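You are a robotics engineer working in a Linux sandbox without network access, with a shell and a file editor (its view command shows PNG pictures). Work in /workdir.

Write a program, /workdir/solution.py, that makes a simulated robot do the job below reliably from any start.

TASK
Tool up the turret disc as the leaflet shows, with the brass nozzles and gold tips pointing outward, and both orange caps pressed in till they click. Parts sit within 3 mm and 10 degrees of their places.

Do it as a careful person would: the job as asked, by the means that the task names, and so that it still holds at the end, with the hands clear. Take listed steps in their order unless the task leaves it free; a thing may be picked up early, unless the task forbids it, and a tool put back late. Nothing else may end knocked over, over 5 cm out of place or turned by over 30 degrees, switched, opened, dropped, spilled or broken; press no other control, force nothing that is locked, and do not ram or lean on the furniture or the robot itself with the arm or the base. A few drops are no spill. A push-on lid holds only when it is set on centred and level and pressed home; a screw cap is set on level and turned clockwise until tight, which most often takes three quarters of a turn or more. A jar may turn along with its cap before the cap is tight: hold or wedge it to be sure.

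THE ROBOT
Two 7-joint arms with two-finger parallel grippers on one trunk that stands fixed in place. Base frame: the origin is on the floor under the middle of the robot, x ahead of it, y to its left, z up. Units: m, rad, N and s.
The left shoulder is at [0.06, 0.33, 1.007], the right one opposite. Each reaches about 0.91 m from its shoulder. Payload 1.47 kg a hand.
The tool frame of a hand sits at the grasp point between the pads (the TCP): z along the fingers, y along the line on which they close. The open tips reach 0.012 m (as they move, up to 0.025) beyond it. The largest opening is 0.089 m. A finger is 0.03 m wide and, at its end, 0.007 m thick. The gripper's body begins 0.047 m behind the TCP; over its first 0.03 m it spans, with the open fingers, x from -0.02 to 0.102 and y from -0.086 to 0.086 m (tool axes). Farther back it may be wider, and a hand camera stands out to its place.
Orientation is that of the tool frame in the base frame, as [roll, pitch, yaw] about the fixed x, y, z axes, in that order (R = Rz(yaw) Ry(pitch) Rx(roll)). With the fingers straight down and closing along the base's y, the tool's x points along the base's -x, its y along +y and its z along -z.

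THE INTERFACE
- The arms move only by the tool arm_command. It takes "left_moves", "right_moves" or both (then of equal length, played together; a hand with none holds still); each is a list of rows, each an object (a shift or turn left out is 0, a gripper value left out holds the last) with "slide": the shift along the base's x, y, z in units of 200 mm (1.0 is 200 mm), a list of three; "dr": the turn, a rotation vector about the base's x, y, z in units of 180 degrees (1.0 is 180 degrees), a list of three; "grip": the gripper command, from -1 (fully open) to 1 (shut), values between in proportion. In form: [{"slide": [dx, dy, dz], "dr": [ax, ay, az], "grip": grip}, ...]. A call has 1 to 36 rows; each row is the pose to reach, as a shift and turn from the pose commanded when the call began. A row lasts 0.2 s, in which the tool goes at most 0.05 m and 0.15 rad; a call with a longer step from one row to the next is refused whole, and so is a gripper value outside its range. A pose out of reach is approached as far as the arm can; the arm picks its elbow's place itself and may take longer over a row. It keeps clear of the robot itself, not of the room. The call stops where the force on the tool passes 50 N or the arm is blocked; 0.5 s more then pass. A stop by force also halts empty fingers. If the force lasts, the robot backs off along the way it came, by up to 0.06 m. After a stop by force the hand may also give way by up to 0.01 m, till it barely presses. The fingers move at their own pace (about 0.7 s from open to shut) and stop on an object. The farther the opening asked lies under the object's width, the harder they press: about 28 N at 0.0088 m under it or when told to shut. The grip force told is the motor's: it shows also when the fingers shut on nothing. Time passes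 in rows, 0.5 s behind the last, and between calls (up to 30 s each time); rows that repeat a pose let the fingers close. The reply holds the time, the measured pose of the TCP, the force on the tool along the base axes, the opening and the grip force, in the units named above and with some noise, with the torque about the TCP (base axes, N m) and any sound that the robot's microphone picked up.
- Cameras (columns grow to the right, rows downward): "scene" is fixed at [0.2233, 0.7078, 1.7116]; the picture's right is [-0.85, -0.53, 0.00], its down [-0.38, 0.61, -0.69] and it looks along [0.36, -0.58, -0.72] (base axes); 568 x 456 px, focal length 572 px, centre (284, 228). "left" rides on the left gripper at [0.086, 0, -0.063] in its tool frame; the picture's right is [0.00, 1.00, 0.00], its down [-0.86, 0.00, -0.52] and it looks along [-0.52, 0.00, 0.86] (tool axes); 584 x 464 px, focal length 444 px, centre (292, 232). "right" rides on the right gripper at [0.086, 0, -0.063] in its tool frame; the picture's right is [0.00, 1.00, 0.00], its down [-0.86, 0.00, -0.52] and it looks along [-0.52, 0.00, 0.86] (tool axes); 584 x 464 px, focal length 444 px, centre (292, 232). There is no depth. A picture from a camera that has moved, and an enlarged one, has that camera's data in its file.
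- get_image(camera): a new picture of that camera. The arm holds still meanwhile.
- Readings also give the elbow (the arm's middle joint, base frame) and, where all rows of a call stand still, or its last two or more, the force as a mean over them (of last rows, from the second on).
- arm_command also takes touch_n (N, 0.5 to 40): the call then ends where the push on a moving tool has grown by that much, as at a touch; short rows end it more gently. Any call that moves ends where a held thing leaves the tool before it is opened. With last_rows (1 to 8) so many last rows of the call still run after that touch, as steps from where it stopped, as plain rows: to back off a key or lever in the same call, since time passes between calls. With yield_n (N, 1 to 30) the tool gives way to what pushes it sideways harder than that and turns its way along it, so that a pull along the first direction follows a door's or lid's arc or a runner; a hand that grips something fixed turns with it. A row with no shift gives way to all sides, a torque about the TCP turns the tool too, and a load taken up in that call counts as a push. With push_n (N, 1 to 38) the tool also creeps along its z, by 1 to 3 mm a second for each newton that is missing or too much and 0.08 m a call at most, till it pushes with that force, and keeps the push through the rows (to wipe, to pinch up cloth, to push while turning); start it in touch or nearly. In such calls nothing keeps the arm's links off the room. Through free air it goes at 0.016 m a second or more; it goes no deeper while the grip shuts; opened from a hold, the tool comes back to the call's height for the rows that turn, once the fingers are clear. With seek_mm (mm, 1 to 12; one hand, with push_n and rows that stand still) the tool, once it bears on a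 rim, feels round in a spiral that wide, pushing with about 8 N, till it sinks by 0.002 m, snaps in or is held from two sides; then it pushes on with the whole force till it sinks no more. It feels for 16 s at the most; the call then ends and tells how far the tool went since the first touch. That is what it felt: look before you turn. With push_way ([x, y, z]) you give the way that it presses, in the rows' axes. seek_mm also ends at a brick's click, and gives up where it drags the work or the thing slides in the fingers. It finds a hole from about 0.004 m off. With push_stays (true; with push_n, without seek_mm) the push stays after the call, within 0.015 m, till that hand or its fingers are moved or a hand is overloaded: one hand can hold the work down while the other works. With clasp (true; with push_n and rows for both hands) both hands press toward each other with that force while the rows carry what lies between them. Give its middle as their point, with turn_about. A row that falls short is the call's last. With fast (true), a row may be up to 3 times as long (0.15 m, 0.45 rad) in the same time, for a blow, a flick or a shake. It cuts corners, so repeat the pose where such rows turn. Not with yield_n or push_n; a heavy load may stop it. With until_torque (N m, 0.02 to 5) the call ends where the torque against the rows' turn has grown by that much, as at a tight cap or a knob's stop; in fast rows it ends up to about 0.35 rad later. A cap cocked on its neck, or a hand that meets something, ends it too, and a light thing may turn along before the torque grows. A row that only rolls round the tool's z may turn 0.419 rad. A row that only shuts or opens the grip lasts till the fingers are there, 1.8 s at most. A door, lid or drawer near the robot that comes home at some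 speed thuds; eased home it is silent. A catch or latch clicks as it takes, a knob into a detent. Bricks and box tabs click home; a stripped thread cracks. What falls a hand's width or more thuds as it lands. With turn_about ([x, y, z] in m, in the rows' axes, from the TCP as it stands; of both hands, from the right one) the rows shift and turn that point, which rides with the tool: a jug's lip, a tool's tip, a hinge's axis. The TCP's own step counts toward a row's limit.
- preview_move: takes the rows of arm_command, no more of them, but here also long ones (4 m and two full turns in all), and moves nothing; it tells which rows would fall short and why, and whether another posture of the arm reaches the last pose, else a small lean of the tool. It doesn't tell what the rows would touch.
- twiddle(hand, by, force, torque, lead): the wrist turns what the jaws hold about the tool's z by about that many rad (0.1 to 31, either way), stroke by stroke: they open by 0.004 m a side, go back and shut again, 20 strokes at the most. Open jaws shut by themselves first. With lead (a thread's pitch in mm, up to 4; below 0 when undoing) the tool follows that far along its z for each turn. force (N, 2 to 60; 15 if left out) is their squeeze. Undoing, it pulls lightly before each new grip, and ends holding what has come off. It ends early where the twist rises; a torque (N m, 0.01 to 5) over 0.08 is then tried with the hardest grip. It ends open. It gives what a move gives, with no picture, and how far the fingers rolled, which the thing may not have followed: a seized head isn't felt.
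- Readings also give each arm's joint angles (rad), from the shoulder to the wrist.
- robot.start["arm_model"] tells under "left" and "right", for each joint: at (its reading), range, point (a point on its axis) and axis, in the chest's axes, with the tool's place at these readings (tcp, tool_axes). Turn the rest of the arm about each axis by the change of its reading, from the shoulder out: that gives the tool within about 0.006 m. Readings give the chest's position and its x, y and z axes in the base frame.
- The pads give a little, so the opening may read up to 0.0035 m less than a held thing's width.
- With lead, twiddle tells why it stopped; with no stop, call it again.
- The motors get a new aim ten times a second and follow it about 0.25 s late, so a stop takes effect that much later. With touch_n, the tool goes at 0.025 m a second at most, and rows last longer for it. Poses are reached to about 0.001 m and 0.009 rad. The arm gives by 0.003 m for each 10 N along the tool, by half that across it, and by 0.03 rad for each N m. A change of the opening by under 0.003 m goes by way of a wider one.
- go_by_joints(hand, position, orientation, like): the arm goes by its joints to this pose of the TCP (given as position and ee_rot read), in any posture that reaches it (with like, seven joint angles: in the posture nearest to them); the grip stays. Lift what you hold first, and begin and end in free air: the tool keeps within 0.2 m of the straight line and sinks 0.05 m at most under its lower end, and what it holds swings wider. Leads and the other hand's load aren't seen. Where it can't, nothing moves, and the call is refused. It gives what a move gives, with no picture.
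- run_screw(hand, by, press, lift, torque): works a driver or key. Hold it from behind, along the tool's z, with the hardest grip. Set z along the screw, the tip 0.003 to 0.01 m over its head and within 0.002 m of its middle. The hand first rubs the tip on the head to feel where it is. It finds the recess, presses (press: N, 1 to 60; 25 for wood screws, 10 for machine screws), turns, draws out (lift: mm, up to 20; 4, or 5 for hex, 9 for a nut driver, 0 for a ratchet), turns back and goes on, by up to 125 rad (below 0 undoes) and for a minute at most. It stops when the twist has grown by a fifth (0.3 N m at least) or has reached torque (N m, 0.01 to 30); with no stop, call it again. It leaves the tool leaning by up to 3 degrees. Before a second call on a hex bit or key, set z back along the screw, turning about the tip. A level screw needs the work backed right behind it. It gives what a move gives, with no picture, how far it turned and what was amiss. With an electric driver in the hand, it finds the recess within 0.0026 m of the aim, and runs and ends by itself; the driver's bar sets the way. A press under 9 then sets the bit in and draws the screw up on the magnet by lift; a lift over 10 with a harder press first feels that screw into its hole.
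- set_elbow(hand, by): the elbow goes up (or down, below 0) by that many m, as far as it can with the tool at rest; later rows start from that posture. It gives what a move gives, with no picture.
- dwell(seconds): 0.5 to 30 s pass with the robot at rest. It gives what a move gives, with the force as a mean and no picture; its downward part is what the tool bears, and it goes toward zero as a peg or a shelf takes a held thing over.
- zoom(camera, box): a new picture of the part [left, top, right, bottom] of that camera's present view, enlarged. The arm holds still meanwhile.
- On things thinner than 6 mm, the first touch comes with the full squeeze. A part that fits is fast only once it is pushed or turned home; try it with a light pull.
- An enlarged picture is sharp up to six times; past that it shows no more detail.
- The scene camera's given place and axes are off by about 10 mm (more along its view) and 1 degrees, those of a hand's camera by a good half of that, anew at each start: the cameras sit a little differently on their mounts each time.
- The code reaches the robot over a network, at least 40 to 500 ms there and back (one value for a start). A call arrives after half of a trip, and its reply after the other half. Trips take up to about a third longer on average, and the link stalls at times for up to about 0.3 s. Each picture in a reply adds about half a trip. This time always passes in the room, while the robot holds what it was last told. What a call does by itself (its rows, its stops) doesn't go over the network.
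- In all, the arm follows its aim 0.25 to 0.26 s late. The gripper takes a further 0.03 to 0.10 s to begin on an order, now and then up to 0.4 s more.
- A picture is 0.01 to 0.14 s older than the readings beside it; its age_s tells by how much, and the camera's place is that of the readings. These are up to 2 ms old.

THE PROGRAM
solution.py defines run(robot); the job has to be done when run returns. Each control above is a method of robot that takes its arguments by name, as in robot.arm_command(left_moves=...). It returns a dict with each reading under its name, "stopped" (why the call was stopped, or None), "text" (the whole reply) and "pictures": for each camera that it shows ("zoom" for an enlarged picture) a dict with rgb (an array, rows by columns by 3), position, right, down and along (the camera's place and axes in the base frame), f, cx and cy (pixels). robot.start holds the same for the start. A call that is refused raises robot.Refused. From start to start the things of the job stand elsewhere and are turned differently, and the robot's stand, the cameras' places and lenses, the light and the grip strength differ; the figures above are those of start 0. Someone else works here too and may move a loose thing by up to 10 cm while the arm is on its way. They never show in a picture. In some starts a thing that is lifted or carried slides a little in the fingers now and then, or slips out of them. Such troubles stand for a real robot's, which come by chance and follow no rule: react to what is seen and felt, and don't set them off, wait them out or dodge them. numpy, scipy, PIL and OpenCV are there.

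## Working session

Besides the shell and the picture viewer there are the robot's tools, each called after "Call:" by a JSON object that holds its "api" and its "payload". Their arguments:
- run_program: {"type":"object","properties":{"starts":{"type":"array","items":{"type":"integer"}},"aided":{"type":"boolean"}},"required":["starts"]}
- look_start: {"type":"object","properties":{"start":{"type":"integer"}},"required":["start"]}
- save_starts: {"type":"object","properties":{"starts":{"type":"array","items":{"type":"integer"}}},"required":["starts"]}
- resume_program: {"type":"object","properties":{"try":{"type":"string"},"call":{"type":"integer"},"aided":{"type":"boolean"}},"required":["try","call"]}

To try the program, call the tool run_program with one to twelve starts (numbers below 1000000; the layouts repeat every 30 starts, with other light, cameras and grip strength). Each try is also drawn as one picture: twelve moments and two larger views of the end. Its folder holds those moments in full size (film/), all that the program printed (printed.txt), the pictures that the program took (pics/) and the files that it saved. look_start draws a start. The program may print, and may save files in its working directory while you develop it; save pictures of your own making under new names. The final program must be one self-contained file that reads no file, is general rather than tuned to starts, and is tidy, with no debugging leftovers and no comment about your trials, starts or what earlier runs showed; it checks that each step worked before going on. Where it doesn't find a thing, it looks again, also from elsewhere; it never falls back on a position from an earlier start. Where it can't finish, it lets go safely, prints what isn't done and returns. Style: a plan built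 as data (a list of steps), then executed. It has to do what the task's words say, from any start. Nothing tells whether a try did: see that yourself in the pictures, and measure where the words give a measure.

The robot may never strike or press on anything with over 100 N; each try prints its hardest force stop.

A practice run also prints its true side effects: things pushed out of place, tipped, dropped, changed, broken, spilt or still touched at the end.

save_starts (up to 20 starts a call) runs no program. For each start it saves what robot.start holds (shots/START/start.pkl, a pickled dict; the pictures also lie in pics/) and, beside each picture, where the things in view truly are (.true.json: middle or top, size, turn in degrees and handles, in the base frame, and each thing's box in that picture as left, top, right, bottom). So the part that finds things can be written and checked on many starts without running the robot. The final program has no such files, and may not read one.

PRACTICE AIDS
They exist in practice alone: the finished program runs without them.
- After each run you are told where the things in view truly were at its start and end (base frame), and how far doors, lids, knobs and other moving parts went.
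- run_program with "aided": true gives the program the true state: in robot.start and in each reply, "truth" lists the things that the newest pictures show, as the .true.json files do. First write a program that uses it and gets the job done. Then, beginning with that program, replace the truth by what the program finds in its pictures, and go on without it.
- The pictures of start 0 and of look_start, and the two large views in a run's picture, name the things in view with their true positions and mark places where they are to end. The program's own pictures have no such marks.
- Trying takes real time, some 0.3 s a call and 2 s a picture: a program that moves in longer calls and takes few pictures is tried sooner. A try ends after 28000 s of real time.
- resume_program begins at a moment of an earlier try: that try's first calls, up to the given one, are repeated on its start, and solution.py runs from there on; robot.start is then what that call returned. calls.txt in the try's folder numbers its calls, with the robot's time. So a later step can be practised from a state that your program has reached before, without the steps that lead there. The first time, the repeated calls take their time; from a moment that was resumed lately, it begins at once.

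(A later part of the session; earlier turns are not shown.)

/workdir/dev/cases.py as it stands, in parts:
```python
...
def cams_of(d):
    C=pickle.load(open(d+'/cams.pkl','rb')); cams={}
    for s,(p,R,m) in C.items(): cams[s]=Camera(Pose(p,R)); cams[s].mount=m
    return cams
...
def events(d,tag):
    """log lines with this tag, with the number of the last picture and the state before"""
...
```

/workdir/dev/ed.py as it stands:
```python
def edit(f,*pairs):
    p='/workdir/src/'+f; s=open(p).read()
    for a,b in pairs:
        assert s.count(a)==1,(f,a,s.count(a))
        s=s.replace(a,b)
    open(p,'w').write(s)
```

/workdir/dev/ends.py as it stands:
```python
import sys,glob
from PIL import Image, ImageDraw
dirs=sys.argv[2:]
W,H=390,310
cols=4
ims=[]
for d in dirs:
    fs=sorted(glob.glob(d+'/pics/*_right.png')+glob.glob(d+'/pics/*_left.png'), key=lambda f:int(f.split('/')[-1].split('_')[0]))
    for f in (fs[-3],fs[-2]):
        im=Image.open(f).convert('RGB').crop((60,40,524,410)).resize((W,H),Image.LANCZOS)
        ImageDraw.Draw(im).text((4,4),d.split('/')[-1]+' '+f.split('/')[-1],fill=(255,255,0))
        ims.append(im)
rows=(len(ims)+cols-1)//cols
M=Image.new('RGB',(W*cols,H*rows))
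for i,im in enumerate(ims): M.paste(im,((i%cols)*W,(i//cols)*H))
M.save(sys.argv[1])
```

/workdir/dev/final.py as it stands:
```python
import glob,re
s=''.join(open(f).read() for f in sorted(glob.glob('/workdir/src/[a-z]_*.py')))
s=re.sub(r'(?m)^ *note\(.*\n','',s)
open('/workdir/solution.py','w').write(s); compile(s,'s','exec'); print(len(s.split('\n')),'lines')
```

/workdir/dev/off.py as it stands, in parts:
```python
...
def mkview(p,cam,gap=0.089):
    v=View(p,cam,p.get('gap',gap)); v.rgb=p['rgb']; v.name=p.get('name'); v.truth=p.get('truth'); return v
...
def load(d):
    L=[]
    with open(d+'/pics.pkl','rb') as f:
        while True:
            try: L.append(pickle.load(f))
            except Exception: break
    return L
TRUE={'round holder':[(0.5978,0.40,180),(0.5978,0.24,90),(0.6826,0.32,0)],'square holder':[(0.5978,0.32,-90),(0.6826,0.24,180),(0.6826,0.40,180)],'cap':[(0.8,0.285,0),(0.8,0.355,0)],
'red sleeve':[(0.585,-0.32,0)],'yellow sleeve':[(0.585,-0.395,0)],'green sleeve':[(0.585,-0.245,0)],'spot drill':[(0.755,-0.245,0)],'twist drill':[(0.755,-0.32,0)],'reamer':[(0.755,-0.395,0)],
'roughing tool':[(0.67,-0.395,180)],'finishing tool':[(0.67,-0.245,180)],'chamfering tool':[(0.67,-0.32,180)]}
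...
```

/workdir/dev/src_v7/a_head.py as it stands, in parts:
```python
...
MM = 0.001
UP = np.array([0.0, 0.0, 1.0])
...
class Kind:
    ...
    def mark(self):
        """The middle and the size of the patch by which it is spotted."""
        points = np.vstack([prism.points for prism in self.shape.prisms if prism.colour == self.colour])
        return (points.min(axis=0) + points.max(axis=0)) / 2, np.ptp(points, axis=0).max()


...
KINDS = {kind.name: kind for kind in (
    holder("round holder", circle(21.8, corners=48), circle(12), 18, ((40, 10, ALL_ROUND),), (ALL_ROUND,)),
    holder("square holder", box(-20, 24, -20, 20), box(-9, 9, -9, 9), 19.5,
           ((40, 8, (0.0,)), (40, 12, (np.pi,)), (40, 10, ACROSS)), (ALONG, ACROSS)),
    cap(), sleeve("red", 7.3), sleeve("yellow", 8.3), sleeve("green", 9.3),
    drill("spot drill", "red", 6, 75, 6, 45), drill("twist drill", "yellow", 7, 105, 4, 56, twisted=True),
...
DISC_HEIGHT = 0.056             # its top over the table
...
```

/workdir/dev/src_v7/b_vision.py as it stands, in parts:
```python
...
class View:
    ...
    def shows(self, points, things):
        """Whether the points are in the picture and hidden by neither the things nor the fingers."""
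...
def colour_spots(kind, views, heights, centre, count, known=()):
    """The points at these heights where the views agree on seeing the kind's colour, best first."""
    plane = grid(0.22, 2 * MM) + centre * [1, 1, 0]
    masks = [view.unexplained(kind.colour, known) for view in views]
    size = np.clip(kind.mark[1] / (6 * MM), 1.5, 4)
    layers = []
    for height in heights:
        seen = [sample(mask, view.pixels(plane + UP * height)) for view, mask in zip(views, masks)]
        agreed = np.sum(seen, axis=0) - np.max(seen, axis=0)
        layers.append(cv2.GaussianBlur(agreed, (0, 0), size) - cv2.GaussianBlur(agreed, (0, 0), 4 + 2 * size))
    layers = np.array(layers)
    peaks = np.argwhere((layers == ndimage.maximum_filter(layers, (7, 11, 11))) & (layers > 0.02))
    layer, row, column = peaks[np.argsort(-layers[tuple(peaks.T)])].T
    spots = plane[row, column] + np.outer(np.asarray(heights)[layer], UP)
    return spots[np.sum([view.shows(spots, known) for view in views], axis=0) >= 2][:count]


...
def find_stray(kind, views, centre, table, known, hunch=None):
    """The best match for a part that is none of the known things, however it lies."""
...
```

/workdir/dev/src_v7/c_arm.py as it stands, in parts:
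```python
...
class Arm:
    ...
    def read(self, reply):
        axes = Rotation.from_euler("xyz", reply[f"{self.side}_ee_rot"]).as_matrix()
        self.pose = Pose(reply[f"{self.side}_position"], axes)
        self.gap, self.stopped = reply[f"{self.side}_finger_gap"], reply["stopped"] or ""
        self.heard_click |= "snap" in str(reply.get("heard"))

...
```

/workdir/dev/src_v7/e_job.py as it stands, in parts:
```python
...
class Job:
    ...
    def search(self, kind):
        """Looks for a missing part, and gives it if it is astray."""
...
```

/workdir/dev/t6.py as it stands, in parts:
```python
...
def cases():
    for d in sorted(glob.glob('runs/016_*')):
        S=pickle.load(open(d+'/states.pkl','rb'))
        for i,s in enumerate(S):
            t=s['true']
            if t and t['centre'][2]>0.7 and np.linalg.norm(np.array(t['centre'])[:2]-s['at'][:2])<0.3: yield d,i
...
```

```bash
cd /workdir; cat dev/r1.py | head -40; ls runs | cut -d_ -f1 | uniq | tr '\n' ' '; for r in 028 029 030 032; do ls -la runs/${r}_*/pics.pkl 2>/dev/null | awk '{printf "%s %d MB; ", $9, $5/1e6}'; done; for r in 020 021 022 023 024 025 026 027; do echo -n "$r: "; ls runs/${r}_*/pics.pkl 2>/dev/null | wc -l; done
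```

```text
exec(open('/workdir/dev/cases.py').read())
def truth_err(t,views):
    m=t.pose.outward(t.kind.shape.middle-[0,0,0.0035*(t.kind.stage=='holder')])
    T=sorted([x for v in views for x in (v.truth or []) if t.kind.name in x['name']],key=lambda x:np.linalg.norm(np.array(x['centre'])-m))
    return 'err %.1f tilt %.0f/%.0f yaw %.0f/%.0f'%(np.linalg.norm(np.array(T[0]['centre'])-m)*1e3,np.degrees(t.pose.tilt),T[0]['tilt'],np.degrees(t.pose.yaw),T[0]['yaw']) if T else 'none'
def racked(d):
    L=load(d); cams=cams_of(d); out=[d[-14:]]
    for l,last,s,known in events(d,'slab '):
        if ('block' in l or 'holder' in l) and last<30:
            V=[mkview(p,cams[p['side']]) for p in L[last-3:last+1]]; t0=time.time()
            F=find_racked(V,np.array([0.69,-0.32 if 'block' in l else 0.32,0.78]),0.74,known[:1])
            out+=[len(F),'min %.2f'%min(t.score for t in F),'%.0fs'%(time.time()-t0)]
    return out
def held(a):
    d,n=a; L=load(d); cams=cams_of(d); l,last,s,known=list(events(d,'held'))[n]
    V=[mkview(p,cams[p['side']]) for p in L[last-3:last+1]]; kind=KINDS[s['step'].split(' at ')[0]]; t0=time.time()
    h=s['hold']; hand=V[-1].hand; t=find_held(Thing(kind,hand@Pose(h[1],h[2])),hand,L[last]['gap'],V)
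    return d[-6:],n,kind.name,'old',re.search(r's (-?[\d.]+)',l)[1],'new %.2f'%t.score,truth_err(t,V),'%.0fs'%(time.time()-t0)
def stray(a):
    d,n=a; L=load(d); cams=cams_of(d); l,last,s,known=list(events(d,'stray'))[n]
    V=[mkview(p,cams[p['side']]) for p in L[last-3:last+1]]; kind=KINDS[s['step'].split(' at ')[0]]; t0=time.time()
    centre=np.array(re.search(r'\[(.*?)\]',l)[1].split(),float)*MM
    F=[t for t in find_racked(V,centre,0.74,[k for k in known if k.kind is DISC or (k.kind.stage and np.linalg.norm(k.pose.p[:2]-[0.66,0])<0.1)]) if all(np.linalg.norm(t.middle-k.middle)>0.01 for k in known)]
    out=[d[-6:],n,kind.name,'new racked:',[(desc(t),truth_err(t,V)) for t in F]]
    if kind.stage=='drill':
        t=find_stray(kind,V,centre,0.74,known); out+=['%.2f'%t.score,truth_err(t,V)]
        V=[mkview(p,cams[p['side']]) for p in L[last+1:last+5]]
        t=find_stray(kind,V,t.middle,0.74,known,t); out+=['close %.2f'%t.score,truth_err(t,V),'flip %.2f'%judged(kind,t.pose@Pose([0,0,0.1],turn([np.pi,0,0])),V,known).score]
    return out
if __name__=='__main__':
    D=sorted(glob.glob('/workdir/runs/020_*'))
    with mp.Pool(2) as P:
        if 'r' in sys.argv[1]:
            for r in P.imap(racked,D): print(*r,flush=True)
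        if 's' in sys.argv[1]:
            A=[]
            for d in D:
                E=[e[0] for e in events(d,'stray')]
                A+=[(d,n) for n in range(len(E)-1) if E[n+1].startswith('stray close') and float(re.search(r' s ([\d.]+)',E[n+1])[1])>0.36]
            for r in P.imap(stray,A): print(*r,flush=True)
001 003 004 005 006 007 008 009 010 011 012 013 014 015 016 017 018 019 020 021 022 023 024 025 026 027 028 029 030 031 032 runs/028_start76/pics.pkl 284 MB; runs/028_start77/pics.pkl 214 MB; runs/028_start78/pics.pkl 288 MB; runs/028_start79/pics.pkl 134 MB; runs/028_start90/pics.pkl 133 MB; runs/028_start91/pics.pkl 133 MB; runs/029_start76/pics.pkl 24 MB; runs/030_start92/pics.pkl 87 MB; runs/030_start93/pics.pkl 154 MB; runs/030_start94/pics.pkl 74 MB; runs/030_start95/pics.pkl 83 MB; runs/030_start96/pics.pkl 114 MB; runs/030_start97/pics.pkl 79 MB; runs/032_start120/pics.pkl 85 MB; runs/032_start121/pics.pkl 83 MB; runs/032_start122/pics.pkl 72 MB; runs/032_start123/pics.pkl 148 MB; 020: 0
021: 0
022: 1
023: 1
024: 0
025: 0
026: 0
027: 12
```

```bash
cd /workdir; export OMP_NUM_THREADS=1; python - <<'E'
exec(open('/workdir/dev/ed.py').read())
edit('b_vision.py',("""    return spots[np.sum([view.shows(spots, known) for view in views], axis=0) >= 2][:count]""",
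"""    tops = spots + UP * 0.7 * kind.mark[1]      # a patch that is partly hidden seems to lie lower than it does
    return spots[np.sum([view.shows(tops, known) for view in views], axis=0) >= 2][:count]"""))
E
cat > dev/v3.py <<'E'
exec(open('/workdir/dev/cases.py').read())
def some(d,a,b):
    out=[]
    with open(d+'/pics.pkl','rb') as f:
        for i in range(b):
            p=pickle.load(f)
            if i>=a: out.append(p)
    return out
def work(a):
    d,n=a; cams=cams_of(d); l,last,s,known=list(events(d,'stray ['))[n]
    P=some(d,last-3,last+1); kind=KINDS[s['step'].split(' at ')[0]]
    centre=np.array(re.search(r'\[(.*?)\]',l)[1].split(),float)*MM
    T=[np.array(x['centre']) for p in P for x in (p['truth'] or []) if kind.name in x['name']]
    T=[c for c in T if c[2]>0.7 and np.abs(c-centre)[:2].max()<0.2 and all(np.linalg.norm(k.middle-c)>0.012 for k in known if k.kind is kind)]
    old=re.search(r' s (-?[\d.]+) TRUE \[(.*?)\]',l)
    if not T and not(kind.name=='cap' and old and float(old[1])>0.4): return None
    V=[mkview(p,cams[p['side']]) for p in P]
    t=find_stray(kind,V,centre,known[0].pose.p[2]-DISC_HEIGHT,known)
    e=min([np.linalg.norm(t.middle-c)*1e3 for c in T] or [-1]) if t else 999
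    return d[-12:],n,kind.name,'old',old and old[1],old and '%.0f'%np.linalg.norm(np.array(old[2].split(),float)),'new %.2f %.0f'%(t.score if t else -1,e)
if __name__=='__main__':
    D=sorted(sum([glob.glob('/workdir/runs/%s_*'%r) for r in sys.argv[1:]],[]))
    A=[(d,n) for d in D for n in range(len(list(events(d,'stray ['))))]
    with mp.Pool(2) as P:
        for r in P.imap(work,A):
            if r: print(*r,flush=True)
E
timeout 3000 python dev/v3.py 032 030 028 > dev/v3.out 2>&1; cat dev/v3.out | awk '{printf "%s | ", $0; if (NR%2==0) print ""}' | sed 's/_start/s/g'
```

```text
Still running in the background as job /tmp/bash_jobs.1000/bde74b40f9e7 (pid 5071).
```

```bash
cd /workdir; cat /tmp/bash_jobs.1000/bde74b40f9e7/rc 2>/dev/null; pgrep -af v3.py; wc -l dev/v3.out; grep -n "tops = " src/b_vision.py
```

```text
5075 timeout 3000 python dev/v3.py 032 030 028
60 dev/v3.out
252:    tops = spots + UP * 0.7 * kind.mark[1]      # a patch that is partly hidden seems to lie lower than it does
```

```bash
cd /workdir; wc -l dev/v3.out; python - <<'E'
import re
ok=lambda s,e:s>0.28 and e<12
n=a=b=0
for l in open('/workdir/dev/v3.out'):
    m=re.search(r'old (\S+) (\S+) new (\S+) (\S+)',l)
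    if not m: print(l.strip()); continue
    o=(float(m[1]),float(m[2])) if m[1]!='None' else (0,999); w=(float(m[3]),float(m[4]))
    cap=' cap ' in l
    O=o[0]>0.28 and (cap or o[1]<12); W=w[0]>0.28 and (cap or w[1]<12)
    n+=1;a+=O;b+=W
    if not(O and W): print(l.strip())
print(n,a,b)
E
```

```text
87 dev/v3.out
032_start123 8 red sleeve old 0.00 62 new 0.78 1
032_start123 9 red sleeve old 0.07 140 new 0.76 2
032_start123 10 red sleeve old 0.00 66 new 0.78 2
87 84 87
```

```bash
cd /workdir; python dev/final.py; cp solution.py dev/final_v8.py; grep -nE "note\(|open\(|pickle|truth|_Spy" solution.py; awk 'length>132' solution.py | wc -l; tail -16 solution.py
```

```text
1679 lines
0
        return True


def run(robot):
    job, plan = Job(robot), make_plan()
    try:
        job.keep_at("finding the things", job.survey, 3)
        for step in plan:
            job.carry_out(step)
        job.keep_at("the last check", job.check, 3)
    except Exception as reason:
        print(f"Stopped: {reason}.")
    with suppress(GiveUp):
        job.keep_at("taking the hands away", job.withdraw, 3)
    left = [str(step) for step in plan if step not in job.mounted]
    print(f"Not done: {', '.join(left)}." if left else "The disc is tooled up.")
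```

Call:
{"api": "run_program", "payload": {"starts": [20,21,22,23,24,25,26,27,28,29]}}

```text
start 20: the program ran to its end; ended at 895 s after 301 calls; force stops 0; side effects: none; picture: runs/033_start20/film.png
truly, at the start (base frame, m): round holder middle [0.598, 0.4, 0.781], turned 180.0 degrees; square holder middle [0.598, 0.318, 0.781], turned -90.0 degrees; round holder middle [0.598, 0.24, 0.781], turned 90.0 degrees; square holder middle [0.681, 0.4, 0.781], turned 180.0 degrees; round holder middle [0.683, 0.32, 0.781], turned 0.0 degrees; square holder middle [0.681, 0.24, 0.781], turned 180.0 degrees; red sleeve middle [0.585, -0.32, 0.768], turned -90.0 degrees; spot drill middle [0.755, -0.245, 0.785], turned -90.0 degrees; yellow sleeve middle [0.585, -0.395, 0.768], turned -90.0 degrees; twist drill middle [0.755, -0.32, 0.8], turned -90.0 degrees; green sleeve middle [0.585, -0.245, 0.768], turned -90.0 degrees; reamer middle [0.755, -0.395, 0.793], turned -90.0 degrees; roughing tool middle [0.663, -0.395, 0.79], turned 180.0 degrees; finishing tool middle [0.663, -0.245, 0.79], turned 180.0 degrees; chamfering tool middle [0.663, -0.32, 0.79], turned 180.0 degrees; blanking cap middle [0.8, 0.355, 0.762], turned 180.0 degrees
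truly, at the end (base frame, m): round holder middle [0.57, 0.0, 0.797], turned -180.0 degrees; square holder middle [0.752, 0.0, 0.797], turned 1.0 degrees; round holder middle [0.724, 0.063, 0.797], turned 44.0 degrees; square holder middle [0.595, 0.065, 0.797], turned 136.0 degrees; round holder middle [0.724, -0.064, 0.797], turned -46.0 degrees; square holder middle [0.595, -0.065, 0.797], turned -136.0 degrees; red sleeve middle [0.569, 0.0, 0.826], turned -71.0 degrees; spot drill middle [0.569, -0.001, 0.841], turned -51.0 degrees; yellow sleeve middle [0.724, 0.063, 0.826], turned -47.0 degrees; twist drill middle [0.724, 0.063, 0.856], turned -56.0 degrees; green sleeve middle [0.724, -0.064, 0.826], turned -116.0 degrees; reamer middle [0.723, -0.065, 0.849], turned -55.0 degrees; roughing tool middle [0.592, 0.068, 0.846], turned 136.0 degrees; finishing tool middle [0.756, 0.0, 0.846], turned 0.0 degrees; chamfering tool middle [0.592, -0.068, 0.846], turned -136.0 degrees; blanking cap middle [0.66, -0.09, 0.798], turned 150.0 degrees
The disc is tooled up.

start 21: the program ran to its end; ended at 787 s after 299 calls; force stops 0; side effects: none; picture: runs/033_start21/film.png
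truly, at the start (base frame, m): round holder middle [0.598, 0.4, 0.781], turned 180.0 degrees; square holder middle [0.598, 0.318, 0.781], turned -90.0 degrees; round holder middle [0.598, 0.24, 0.781], turned 90.0 degrees; square holder middle [0.681, 0.4, 0.781], turned 180.0 degrees; round holder middle [0.683, 0.32, 0.781], turned 0.0 degrees; square holder middle [0.681, 0.24, 0.781], turned 180.0 degrees; red sleeve middle [0.585, -0.32, 0.768], turned -90.0 degrees; spot drill middle [0.755, -0.245, 0.785], turned -90.0 degrees; yellow sleeve middle [0.585, -0.395, 0.768], turned -90.0 degrees; twist drill middle [0.755, -0.32, 0.8], turned -90.0 degrees; green sleeve middle [0.585, -0.245, 0.768], turned -90.0 degrees; reamer middle [0.755, -0.395, 0.793], turned -90.0 degrees; roughing tool middle [0.663, -0.395, 0.79], turned 180.0 degrees; finishing tool middle [0.663, -0.245, 0.79], turned 180.0 degrees; chamfering tool middle [0.663, -0.32, 0.79], turned 180.0 degrees; blanking cap middle [0.8, 0.355, 0.762], turned 180.0 degrees
truly, at the end (base frame, m): round holder middle [0.57, 0.0, 0.797], turned 180.0 degrees; square holder middle [0.752, 0.0, 0.797], turned 0.0 degrees; round holder middle [0.724, 0.063, 0.797], turned 45.0 degrees; square holder middle [0.595, 0.065, 0.797], turned 135.0 degrees; round holder middle [0.724, -0.064, 0.797], turned -44.0 degrees; square holder middle [0.595, -0.066, 0.797], turned -135.0 degrees; red sleeve middle [0.57, -0.001, 0.826], turned -69.0 degrees; spot drill middle [0.57, -0.001, 0.841], turned -50.0 degrees; yellow sleeve middle [0.723, 0.063, 0.826], turned -44.0 degrees; twist drill middle [0.723, 0.063, 0.856], turned -55.0 degrees; green sleeve middle [0.724, -0.064, 0.826], turned -105.0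 degrees; reamer middle [0.724, -0.064, 0.849], turned -55.0 degrees; roughing tool middle [0.592, 0.068, 0.846], turned 135.0 degrees; finishing tool middle [0.756, 0.0, 0.846], turned 0.0 degrees; chamfering tool middle [0.592, -0.069, 0.846], turned -135.0 degrees; blanking cap middle [0.66, 0.09, 0.798], turned 130.0 degrees
The disc is tooled up.

start 22: the program ran to its end; ended at 812 s after 301 calls; force stops 0; side effects: none; picture: runs/033_start22/film.png
truly, at the start (base frame, m): round holder middle [0.598, 0.4, 0.781], turned 180.0 degrees; square holder middle [0.598, 0.318, 0.781], turned -90.0 degrees; round holder middle [0.598, 0.24, 0.781], turned 90.0 degrees; square holder middle [0.681, 0.4, 0.781], turned 180.0 degrees; round holder middle [0.683, 0.32, 0.781], turned 0.0 degrees; square holder middle [0.681, 0.24, 0.781], turned 180.0 degrees; red sleeve middle [0.585, -0.32, 0.768], turned -90.0 degrees; spot drill middle [0.755, -0.245, 0.785], turned -90.0 degrees; yellow sleeve middle [0.585, -0.395, 0.768], turned -90.0 degrees; twist drill middle [0.755, -0.32, 0.8], turned -90.0 degrees; green sleeve middle [0.585, -0.245, 0.768], turned -90.0 degrees; reamer middle [0.755, -0.395, 0.793], turned -90.0 degrees; roughing tool middle [0.663, -0.395, 0.79], turned 180.0 degrees; finishing tool middle [0.663, -0.245, 0.79], turned 180.0 degrees; chamfering tool middle [0.663, -0.32, 0.79], turned 180.0 degrees; blanking cap middle [0.8, 0.355, 0.762], turned 180.0 degrees
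truly, at the end (base frame, m): round holder middle [0.57, 0.0, 0.797], turned -178.0 degrees; square holder middle [0.752, 0.0, 0.797], turned 0.0 degrees; round holder middle [0.724, 0.063, 0.797], turned 46.0 degrees; square holder middle [0.595, 0.065, 0.797], turned 137.0 degrees; round holder middle [0.724, -0.064, 0.797], turned -47.0 degrees; square holder middle [0.595, -0.065, 0.797], turned -136.0 degrees; red sleeve middle [0.57, 0.0, 0.826], turned -69.0 degrees; spot drill middle [0.569, 0.0, 0.841], turned -50.0 degrees; yellow sleeve middle [0.724, 0.063, 0.826], turned -44.0 degrees; twist drill middle [0.724, 0.063, 0.856], turned -56.0 degrees; green sleeve middle [0.724, -0.064, 0.826], turned -115.0 degrees; reamer middle [0.724, -0.064, 0.849], turned -55.0 degrees; roughing tool middle [0.592, 0.068, 0.846], turned 137.0 degrees; finishing tool middle [0.757, -0.001, 0.846], turned 1.0 degrees; chamfering tool middle [0.592, -0.068, 0.846], turned -136.0 degrees; blanking cap middle [0.66, -0.09, 0.798], turned 150.0 degrees
The disc is tooled up.

start 23: the program ran to its end; ended at 1008 s after 343 calls; force stops 0; side effects: none; picture: runs/033_start23/film.png
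truly, at the start (base frame, m): round holder middle [0.598, 0.4, 0.781], turned 180.0 degrees; square holder middle [0.598, 0.318, 0.781], turned -90.0 degrees; round holder middle [0.598, 0.24, 0.781], turned 90.0 degrees; square holder middle [0.681, 0.4, 0.781], turned 180.0 degrees; round holder middle [0.683, 0.32, 0.781], turned 0.0 degrees; square holder middle [0.681, 0.24, 0.781], turned 180.0 degrees; red sleeve middle [0.585, -0.32, 0.768], turned -90.0 degrees; spot drill middle [0.755, -0.245, 0.785], turned -90.0 degrees; yellow sleeve middle [0.585, -0.395, 0.768], turned -90.0 degrees; twist drill middle [0.755, -0.32, 0.8], turned -90.0 degrees; green sleeve middle [0.585, -0.245, 0.768], turned -90.0 degrees; reamer middle [0.755, -0.395, 0.793], turned -90.0 degrees; roughing tool middle [0.663, -0.395, 0.79], turned 180.0 degrees; finishing tool middle [0.663, -0.245, 0.79], turned 180.0 degrees; chamfering tool middle [0.663, -0.32, 0.79], turned 180.0 degrees; blanking cap middle [0.8, 0.355, 0.762], turned 180.0 degrees
truly, at the end (base frame, m): round holder middle [0.57, 0.0, 0.797], turned -179.0 degrees; square holder middle [0.752, 0.0, 0.797], turned 0.0 degrees; round holder middle [0.724, 0.064, 0.797], turned 44.0 degrees; square holder middle [0.595, -0.065, 0.797], turned -136.0 degrees; round holder middle [0.723, -0.064, 0.797], turned -44.0 degrees; square holder middle [0.595, 0.065, 0.797], turned 135.0 degrees; red sleeve middle [0.57, 0.0, 0.826], turned -69.0 degrees; spot drill middle [0.57, 0.0, 0.841], turned -50.0 degrees; yellow sleeve middle [0.724, 0.063, 0.826], turned -44.0 degrees; twist drill middle [0.724, 0.063, 0.856], turned -60.0 degrees; green sleeve middle [0.724, -0.064, 0.826], turned -117.0 degrees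; reamer middle [0.724, -0.064, 0.849], turned -65.0 degrees; roughing tool middle [0.592, 0.068, 0.846], turned 135.0 degrees; finishing tool middle [0.756, 0.0, 0.846], turned 0.0 degrees; chamfering tool middle [0.591, -0.068, 0.846], turned -136.0 degrees; blanking cap middle [0.66, -0.09, 0.798], turned 150.0 degrees
green sleeve at station 6: the right arm did not get there (stopped in row 1 (right hand): the held thing left the tool; the commanded pose is now the measured one)
green sleeve at station 6: the right arm did not get there (stopped in row 1 (right hand): the held thing left the tool; the commanded pose is now the measured one)
The disc is tooled up.

start 24: the program ran to its end; ended at 821 s after 304 calls; force stops 0; side effects: none; picture: runs/033_start24/film.png
truly, at the start (base frame, m): round holder middle [0.598, 0.4, 0.781], turned 180.0 degrees; square holder middle [0.598, 0.318, 0.781], turned -90.0 degrees; round holder middle [0.598, 0.24, 0.781], turned 90.0 degrees; square holder middle [0.681, 0.4, 0.781], turned 180.0 degrees; round holder middle [0.683, 0.32, 0.781], turned 0.0 degrees; square holder middle [0.681, 0.24, 0.781], turned 180.0 degrees; red sleeve middle [0.585, -0.32, 0.768], turned -90.0 degrees; spot drill middle [0.755, -0.245, 0.785], turned -90.0 degrees; yellow sleeve middle [0.585, -0.395, 0.768], turned -90.0 degrees; twist drill middle [0.755, -0.32, 0.8], turned -90.0 degrees; green sleeve middle [0.585, -0.245, 0.768], turned -90.0 degrees; reamer middle [0.755, -0.395, 0.793], turned -90.0 degrees; roughing tool middle [0.663, -0.395, 0.79], turned 180.0 degrees; finishing tool middle [0.663, -0.245, 0.79], turned 180.0 degrees; chamfering tool middle [0.663, -0.32, 0.79], turned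 180.0 degrees; blanking cap middle [0.8, 0.355, 0.762], turned 180.0 degrees
truly, at the end (base frame, m): round holder middle [0.57, 0.0, 0.797], turned 180.0 degrees; square holder middle [0.752, -0.001, 0.797], turned 0.0 degrees; round holder middle [0.724, 0.063, 0.797], turned 45.0 degrees; square holder middle [0.595, -0.065, 0.797], turned -135.0 degrees; round holder middle [0.724, -0.064, 0.797], turned -45.0 degrees; square holder middle [0.595, 0.065, 0.797], turned 134.0 degrees; red sleeve middle [0.569, 0.0, 0.826], turned -70.0 degrees; spot drill middle [0.569, 0.0, 0.841], turned -50.0 degrees; yellow sleeve middle [0.724, 0.063, 0.826], turned -44.0 degrees; twist drill middle [0.724, 0.063, 0.856], turned -55.0 degrees; green sleeve middle [0.724, -0.063, 0.826], turned -114.0 degrees; reamer middle [0.724, -0.063, 0.849], turned -55.0 degrees; roughing tool middle [0.592, 0.068, 0.846], turned 134.0 degrees; finishing tool middle [0.757, 0.0, 0.846], turned 0.0 degrees; chamfering tool middle [0.592, -0.068, 0.846], turned -135.0 degrees; blanking cap middle [0.66, -0.09, 0.798], turned 150.0 degrees
The disc is tooled up.

start 25: the program ran to its end; ended at 1049 s after 357 calls; force stops 0; side effects: none; picture: runs/033_start25/film.png
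truly, at the start (base frame, m): round holder middle [0.598, 0.4, 0.781], turned 180.0 degrees; square holder middle [0.598, 0.318, 0.781], turned -90.0 degrees; round holder middle [0.598, 0.24, 0.781], turned 90.0 degrees; square holder middle [0.681, 0.4, 0.781], turned 180.0 degrees; round holder middle [0.683, 0.32, 0.781], turned 0.0 degrees; square holder middle [0.681, 0.24, 0.781], turned 180.0 degrees; red sleeve middle [0.585, -0.32, 0.768], turned -90.0 degrees; spot drill middle [0.755, -0.245, 0.785], turned -90.0 degrees; yellow sleeve middle [0.585, -0.395, 0.768], turned -90.0 degrees; twist drill middle [0.755, -0.32, 0.8], turned -90.0 degrees; green sleeve middle [0.585, -0.245, 0.768], turned -90.0 degrees; reamer middle [0.755, -0.395, 0.793], turned -90.0 degrees; roughing tool middle [0.663, -0.395, 0.79], turned 180.0 degrees; finishing tool middle [0.663, -0.245, 0.79], turned 180.0 degrees; chamfering tool middle [0.663, -0.32, 0.79], turned 180.0 degrees; blanking cap middle [0.8, 0.355, 0.762], turned 180.0 degrees
truly, at the end (base frame, m): round holder middle [0.57, 0.0, 0.797], turned -180.0 degrees; square holder middle [0.752, 0.0, 0.797], turned 0.0 degrees; round holder middle [0.724, 0.063, 0.797], turned 46.0 degrees; square holder middle [0.595, 0.065, 0.797], turned 135.0 degrees; round holder middle [0.724, -0.064, 0.797], turned -46.0 degrees; square holder middle [0.595, -0.065, 0.797], turned -135.0 degrees; red sleeve middle [0.57, 0.0, 0.826], turned -69.0 degrees; spot drill middle [0.57, -0.001, 0.841], turned -41.0 degrees; yellow sleeve middle [0.724, 0.063, 0.826], turned -44.0 degrees; twist drill middle [0.724, 0.063, 0.856], turned -55.0 degrees; green sleeve middle [0.724, -0.064, 0.826], turned -117.0 degrees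; reamer middle [0.724, -0.064, 0.849], turned -54.0 degrees; roughing tool middle [0.591, 0.068, 0.846], turned 135.0 degrees; finishing tool middle [0.756, 0.0, 0.846], turned 0.0 degrees; chamfering tool middle [0.592, -0.069, 0.846], turned -135.0 degrees; blanking cap middle [0.66, 0.09, 0.798], turned 130.0 degrees
square holder at station 8: the left arm did not get there (stopped in row 6 (left hand): the held thing left the tool; the commanded pose is now the measured one)
green sleeve at station 6: the right arm did not get there (stopped in row 1 (right hand): the held thing left the tool; the commanded pose is now the measured one)
spot drill at station 1: the right arm did not get there (stopped in row 1 (right hand): the held thing left the tool; the commanded pose is now the measured one)
The disc is tooled up.

start 26: the program ran to its end; ended at 837 s after 300 calls; force stops 0; side effects: none; picture: runs/033_start26/film.png
truly, at the start (base frame, m): round holder middle [0.598, 0.4, 0.781], turned 180.0 degrees; square holder middle [0.598, 0.318, 0.781], turned -90.0 degrees; round holder middle [0.598, 0.24, 0.781], turned 90.0 degrees; square holder middle [0.681, 0.4, 0.781], turned 180.0 degrees; round holder middle [0.683, 0.32, 0.781], turned 0.0 degrees; square holder middle [0.681, 0.24, 0.781], turned 180.0 degrees; red sleeve middle [0.585, -0.32, 0.768], turned -90.0 degrees; spot drill middle [0.755, -0.245, 0.785], turned -90.0 degrees; yellow sleeve middle [0.585, -0.395, 0.768], turned -90.0 degrees; twist drill middle [0.755, -0.32, 0.8], turned -90.0 degrees; green sleeve middle [0.585, -0.245, 0.768], turned -90.0 degrees; reamer middle [0.755, -0.395, 0.793], turned -90.0 degrees; roughing tool middle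 [0.663, -0.395, 0.79], turned 180.0 degrees; finishing tool middle [0.663, -0.245, 0.79], turned 180.0 degrees; chamfering tool middle [0.663, -0.32, 0.79], turned 180.0 degrees; blanking cap middle [0.801, 0.354, 0.762], turned -167.0 degrees
truly, at the end (base frame, m): round holder middle [0.57, 0.0, 0.797], turned -180.0 degrees; square holder middle [0.752, 0.0, 0.797], turned 0.0 degrees; round holder middle [0.723, 0.063, 0.797], turned 45.0 degrees; square holder middle [0.595, 0.064, 0.797], turned 135.0 degrees; round holder middle [0.724, -0.064, 0.797], turned -47.0 degrees; square holder middle [0.595, -0.065, 0.797], turned -135.0 degrees; red sleeve middle [0.57, 0.0, 0.826], turned -70.0 degrees; spot drill middle [0.57, 0.0, 0.841], turned -60.0 degrees; yellow sleeve middle [0.723, 0.064, 0.826], turned -35.0 degrees; twist drill middle [0.723, 0.064, 0.856], turned -54.0 degrees; green sleeve middle [0.724, -0.064, 0.826], turned -115.0 degrees; reamer middle [0.724, -0.064, 0.849], turned -55.0 degrees; roughing tool middle [0.592, 0.067, 0.846], turned 135.0 degrees; finishing tool middle [0.756, 0.0, 0.846], turned 0.0 degrees; chamfering tool middle [0.592, -0.068, 0.846], turned -135.0 degrees; blanking cap middle [0.66, -0.09, 0.798], turned 133.0 degrees
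The disc is tooled up.

start 27: the program ran to its end; ended at 869 s after 300 calls; force stops 0; side effects: none; picture: runs/033_start27/film.png
truly, at the start (base frame, m): round holder middle [0.598, 0.4, 0.781], turned 180.0 degrees; square holder middle [0.598, 0.318, 0.781], turned -90.0 degrees; round holder middle [0.598, 0.24, 0.781], turned 90.0 degrees; square holder middle [0.681, 0.4, 0.781], turned 180.0 degrees; round holder middle [0.683, 0.32, 0.781], turned 0.0 degrees; square holder middle [0.681, 0.24, 0.781], turned 180.0 degrees; red sleeve middle [0.585, -0.32, 0.768], turned -90.0 degrees; spot drill middle [0.755, -0.245, 0.785], turned -90.0 degrees; yellow sleeve middle [0.585, -0.395, 0.768], turned -90.0 degrees; twist drill middle [0.755, -0.32, 0.8], turned -90.0 degrees; green sleeve middle [0.585, -0.245, 0.768], turned -90.0 degrees; reamer middle [0.755, -0.395, 0.793], turned -90.0 degrees; roughing tool middle [0.663, -0.395, 0.79], turned 180.0 degrees; finishing tool middle [0.663, -0.245, 0.79], turned 180.0 degrees; chamfering tool middle [0.663, -0.32, 0.79], turned 180.0 degrees; blanking cap middle [0.8, 0.355, 0.762], turned 180.0 degrees
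truly, at the end (base frame, m): round holder middle [0.57, 0.0, 0.797], turned 180.0 degrees; square holder middle [0.752, 0.0, 0.797], turned 0.0 degrees; round holder middle [0.724, 0.064, 0.797], turned 46.0 degrees; square holder middle [0.595, 0.065, 0.797], turned 135.0 degrees; round holder middle [0.724, -0.064, 0.797], turned -47.0 degrees; square holder middle [0.595, -0.065, 0.797], turned -135.0 degrees; red sleeve middle [0.57, 0.0, 0.826], turned -70.0 degrees; spot drill middle [0.57, 0.0, 0.841], turned -50.0 degrees; yellow sleeve middle [0.724, 0.064, 0.826], turned -45.0 degrees; twist drill middle [0.724, 0.064, 0.856], turned -55.0 degrees; green sleeve middle [0.724, -0.064, 0.826], turned -115.0 degrees; reamer middle [0.724, -0.064, 0.849], turned -55.0 degrees; roughing tool middle [0.592, 0.068, 0.846], turned 135.0 degrees; finishing tool middle [0.756, 0.0, 0.846], turned 0.0 degrees; chamfering tool middle [0.592, -0.068, 0.846], turned -135.0 degrees; blanking cap middle [0.66, -0.09, 0.798], turned 120.0 degrees
The disc is tooled up.

start 28: the program ran to its end; ended at 752 s after 298 calls; force stops 0; side effects: none; picture: runs/033_start28/film.png
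truly, at the start (base frame, m): round holder middle [0.598, 0.4, 0.781], turned 180.0 degrees; square holder middle [0.598, 0.318, 0.781], turned -90.0 degrees; round holder middle [0.598, 0.24, 0.781], turned 90.0 degrees; square holder middle [0.681, 0.4, 0.781], turned 180.0 degrees; round holder middle [0.683, 0.32, 0.781], turned 0.0 degrees; square holder middle [0.681, 0.24, 0.781], turned 180.0 degrees; red sleeve middle [0.585, -0.32, 0.768], turned -90.0 degrees; spot drill middle [0.755, -0.245, 0.785], turned -90.0 degrees; yellow sleeve middle [0.585, -0.395, 0.768], turned -90.0 degrees; twist drill middle [0.755, -0.32, 0.8], turned -90.0 degrees; green sleeve middle [0.585, -0.245, 0.768], turned -90.0 degrees; reamer middle [0.755, -0.395, 0.793], turned -90.0 degrees; roughing tool middle [0.663, -0.395, 0.79], turned 180.0 degrees; finishing tool middle [0.663, -0.245, 0.79], turned 180.0 degrees; chamfering tool middle [0.663, -0.32, 0.79], turned 180.0 degrees; blanking cap middle [0.8, 0.355, 0.762], turned 180.0 degrees
truly, at the end (base frame, m): round holder middle [0.57, 0.0, 0.797], turned 180.0 degrees; square holder middle [0.752, 0.0, 0.797], turned 0.0 degrees; round holder middle [0.724, 0.064, 0.797], turned 46.0 degrees; square holder middle [0.595, 0.065, 0.797], turned 135.0 degrees; round holder middle [0.724, -0.064, 0.797], turned -46.0 degrees; square holder middle [0.595, -0.065, 0.797], turned -135.0 degrees; red sleeve middle [0.57, 0.0, 0.826], turned -70.0 degrees; spot drill middle [0.57, 0.0, 0.841], turned -50.0 degrees; yellow sleeve middle [0.724, 0.064, 0.826], turned -45.0 degrees; twist drill middle [0.723, 0.064, 0.856], turned -55.0 degrees; green sleeve middle [0.724, -0.064, 0.826], turned -115.0 degrees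; reamer middle [0.724, -0.063, 0.849], turned -55.0 degrees; roughing tool middle [0.592, 0.068, 0.846], turned 135.0 degrees; finishing tool middle [0.756, 0.0, 0.846], turned 0.0 degrees; chamfering tool middle [0.592, -0.068, 0.846], turned -135.0 degrees; blanking cap middle [0.66, 0.09, 0.798], turned 130.0 degrees
The disc is tooled up.

start 29: the program ran to its end; ended at 789 s after 302 calls; force stops 0; side effects: none; picture: runs/033_start29/film.png
truly, at the start (base frame, m): round holder middle [0.598, 0.4, 0.781], turned 180.0 degrees; square holder middle [0.598, 0.318, 0.781], turned -90.0 degrees; round holder middle [0.598, 0.24, 0.781], turned 90.0 degrees; square holder middle [0.681, 0.4, 0.781], turned 180.0 degrees; round holder middle [0.683, 0.32, 0.781], turned 0.0 degrees; square holder middle [0.681, 0.24, 0.781], turned 180.0 degrees; red sleeve middle [0.585, -0.32, 0.768], turned -90.0 degrees; spot drill middle [0.755, -0.245, 0.785], turned -90.0 degrees; yellow sleeve middle [0.585, -0.395, 0.768], turned -90.0 degrees; twist drill middle [0.755, -0.32, 0.8], turned -90.0 degrees; green sleeve middle [0.585, -0.245, 0.768], turned -90.0 degrees; reamer middle [0.755, -0.395, 0.793], turned -90.0 degrees; roughing tool middle [0.663, -0.395, 0.79], turned 180.0 degrees; finishing tool middle [0.663, -0.245, 0.79], turned 180.0 degrees; chamfering tool middle [0.663, -0.32, 0.79], turned 180.0 degrees; blanking cap middle [0.8, 0.355, 0.762], turned 180.0 degrees
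truly, at the end (base frame, m): round holder middle [0.57, 0.0, 0.797], turned 179.0 degrees; square holder middle [0.752, 0.0, 0.797], turned 0.0 degrees; round holder middle [0.723, 0.064, 0.797], turned 46.0 degrees; square holder middle [0.595, 0.064, 0.797], turned 135.0 degrees; round holder middle [0.724, -0.064, 0.797], turned -46.0 degrees; square holder middle [0.595, -0.066, 0.797], turned -135.0 degrees; red sleeve middle [0.57, -0.001, 0.826], turned -70.0 degrees; spot drill middle [0.57, -0.001, 0.841], turned -60.0 degrees; yellow sleeve middle [0.723, 0.064, 0.826], turned -35.0 degrees; twist drill middle [0.723, 0.063, 0.856], turned -55.0 degrees; green sleeve middle [0.723, -0.063, 0.826], turned -114.0 degrees; reamer middle [0.723, -0.063, 0.849], turned -65.0 degrees; roughing tool middle [0.592, 0.068, 0.846], turned 135.0 degrees; finishing tool middle [0.756, 0.0, 0.846], turned 0.0 degrees; chamfering tool middle [0.592, -0.069, 0.846], turned -135.0 degrees; blanking cap middle [0.66, 0.09, 0.798], turned 130.0 degrees
The disc is tooled up.
```

```bash
cd /workdir; sed -i 's/for f in (fs\[-3\],fs\[-2\]):/for f in (fs[-2],):/' dev/ends.py; python dev/ends.py pics/ends_b.png runs/033_start2?; cmp solution.py runs/033_start29/solution.py && echo same
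```

```text
same
```

View /workdir/pics/ends_b.png

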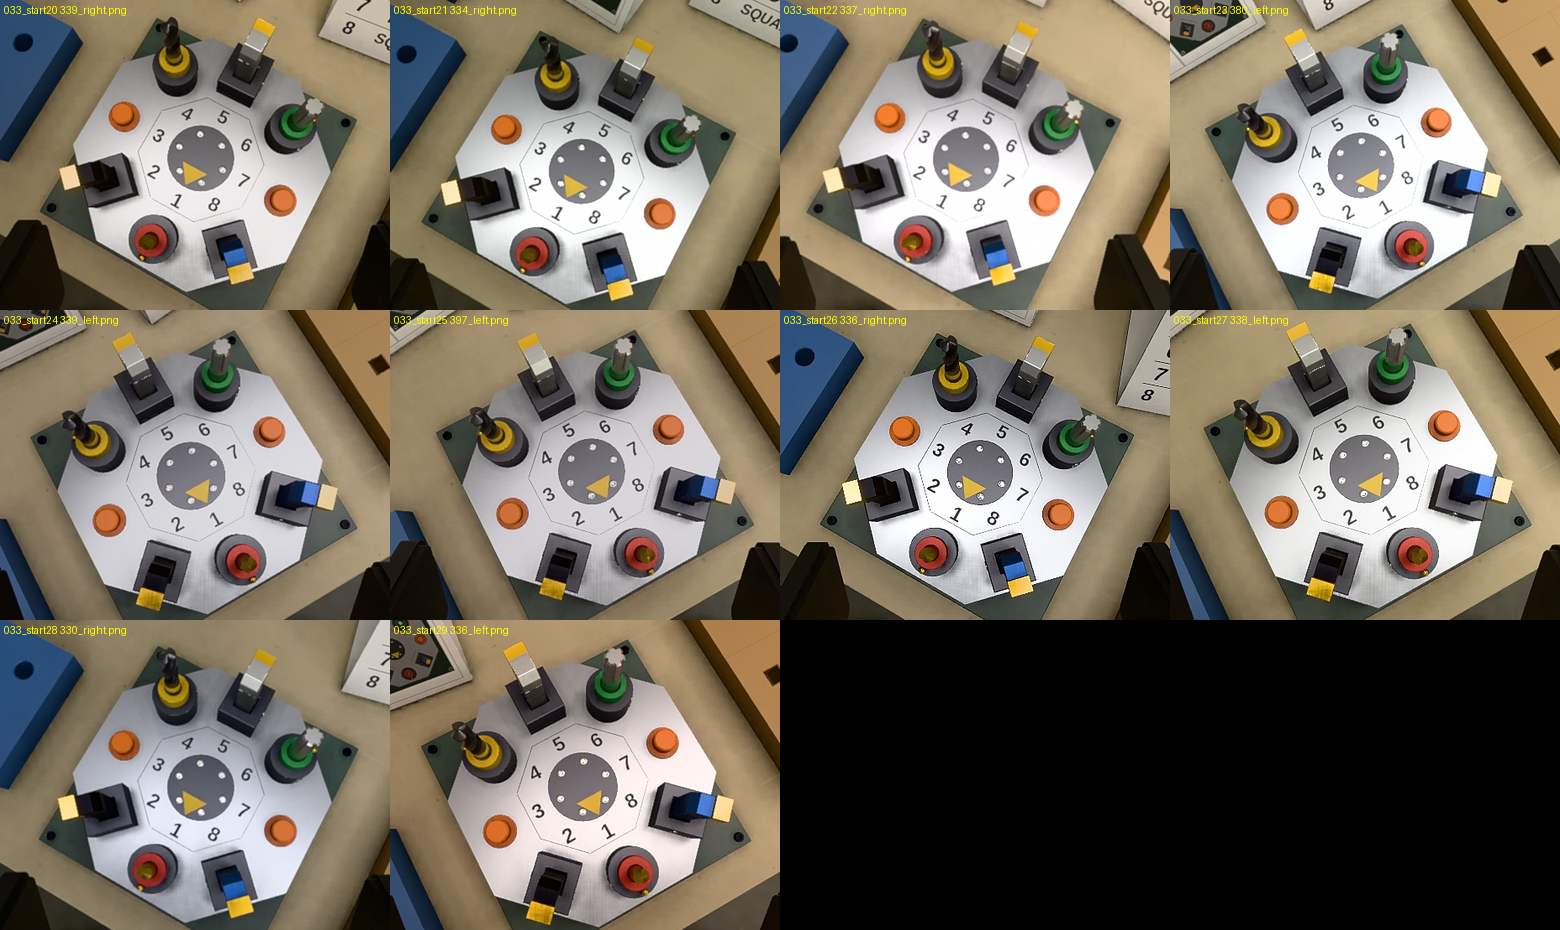

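View /workdir/runs/033_start25/film.png

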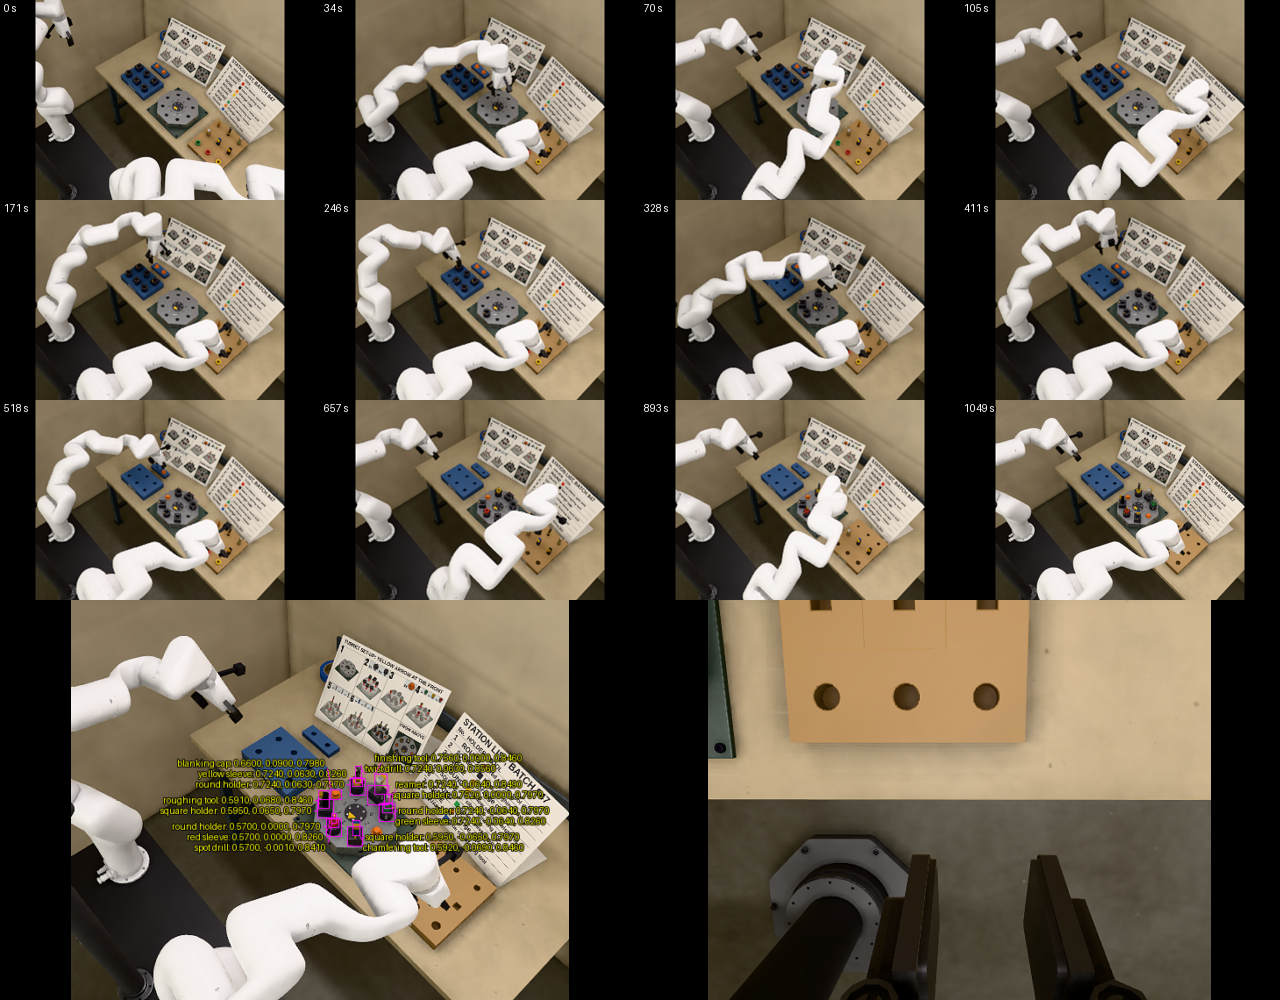

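```bash
cd /workdir; python - <<'E'
import glob,json,numpy as np,cv2
# rectify the station list from whichever picture shows it best
def cam(f):
    j=json.load(open(f[:-4]+'.json')); return j
print(cam(sorted(glob.glob('runs/033_start20/pics/*.png'))[0]).keys())
from PIL import Image, ImageDraw
M=Image.new('RGB',(1500,720))
for i,d in enumerate(sorted(glob.glob('runs/033_start2?'))):
    im=Image.open(d+'/film/00_0s.png').convert('RGB'); w,h=im.size
    c=im.crop((w-210,90,w,342)).resize((300,360),Image.LANCZOS); ImageDraw.Draw(c).text((3,3),d[-7:],fill=(255,255,0))
    M.paste(c,((i%5)*300,(i//5)*360))
M.save('pics/lists.png'); print(w,h)
E
```

```text
dict_keys(['position', 'right', 'down', 'along', 'f', 'cx', 'cy', 'age_s'])
640 400
```

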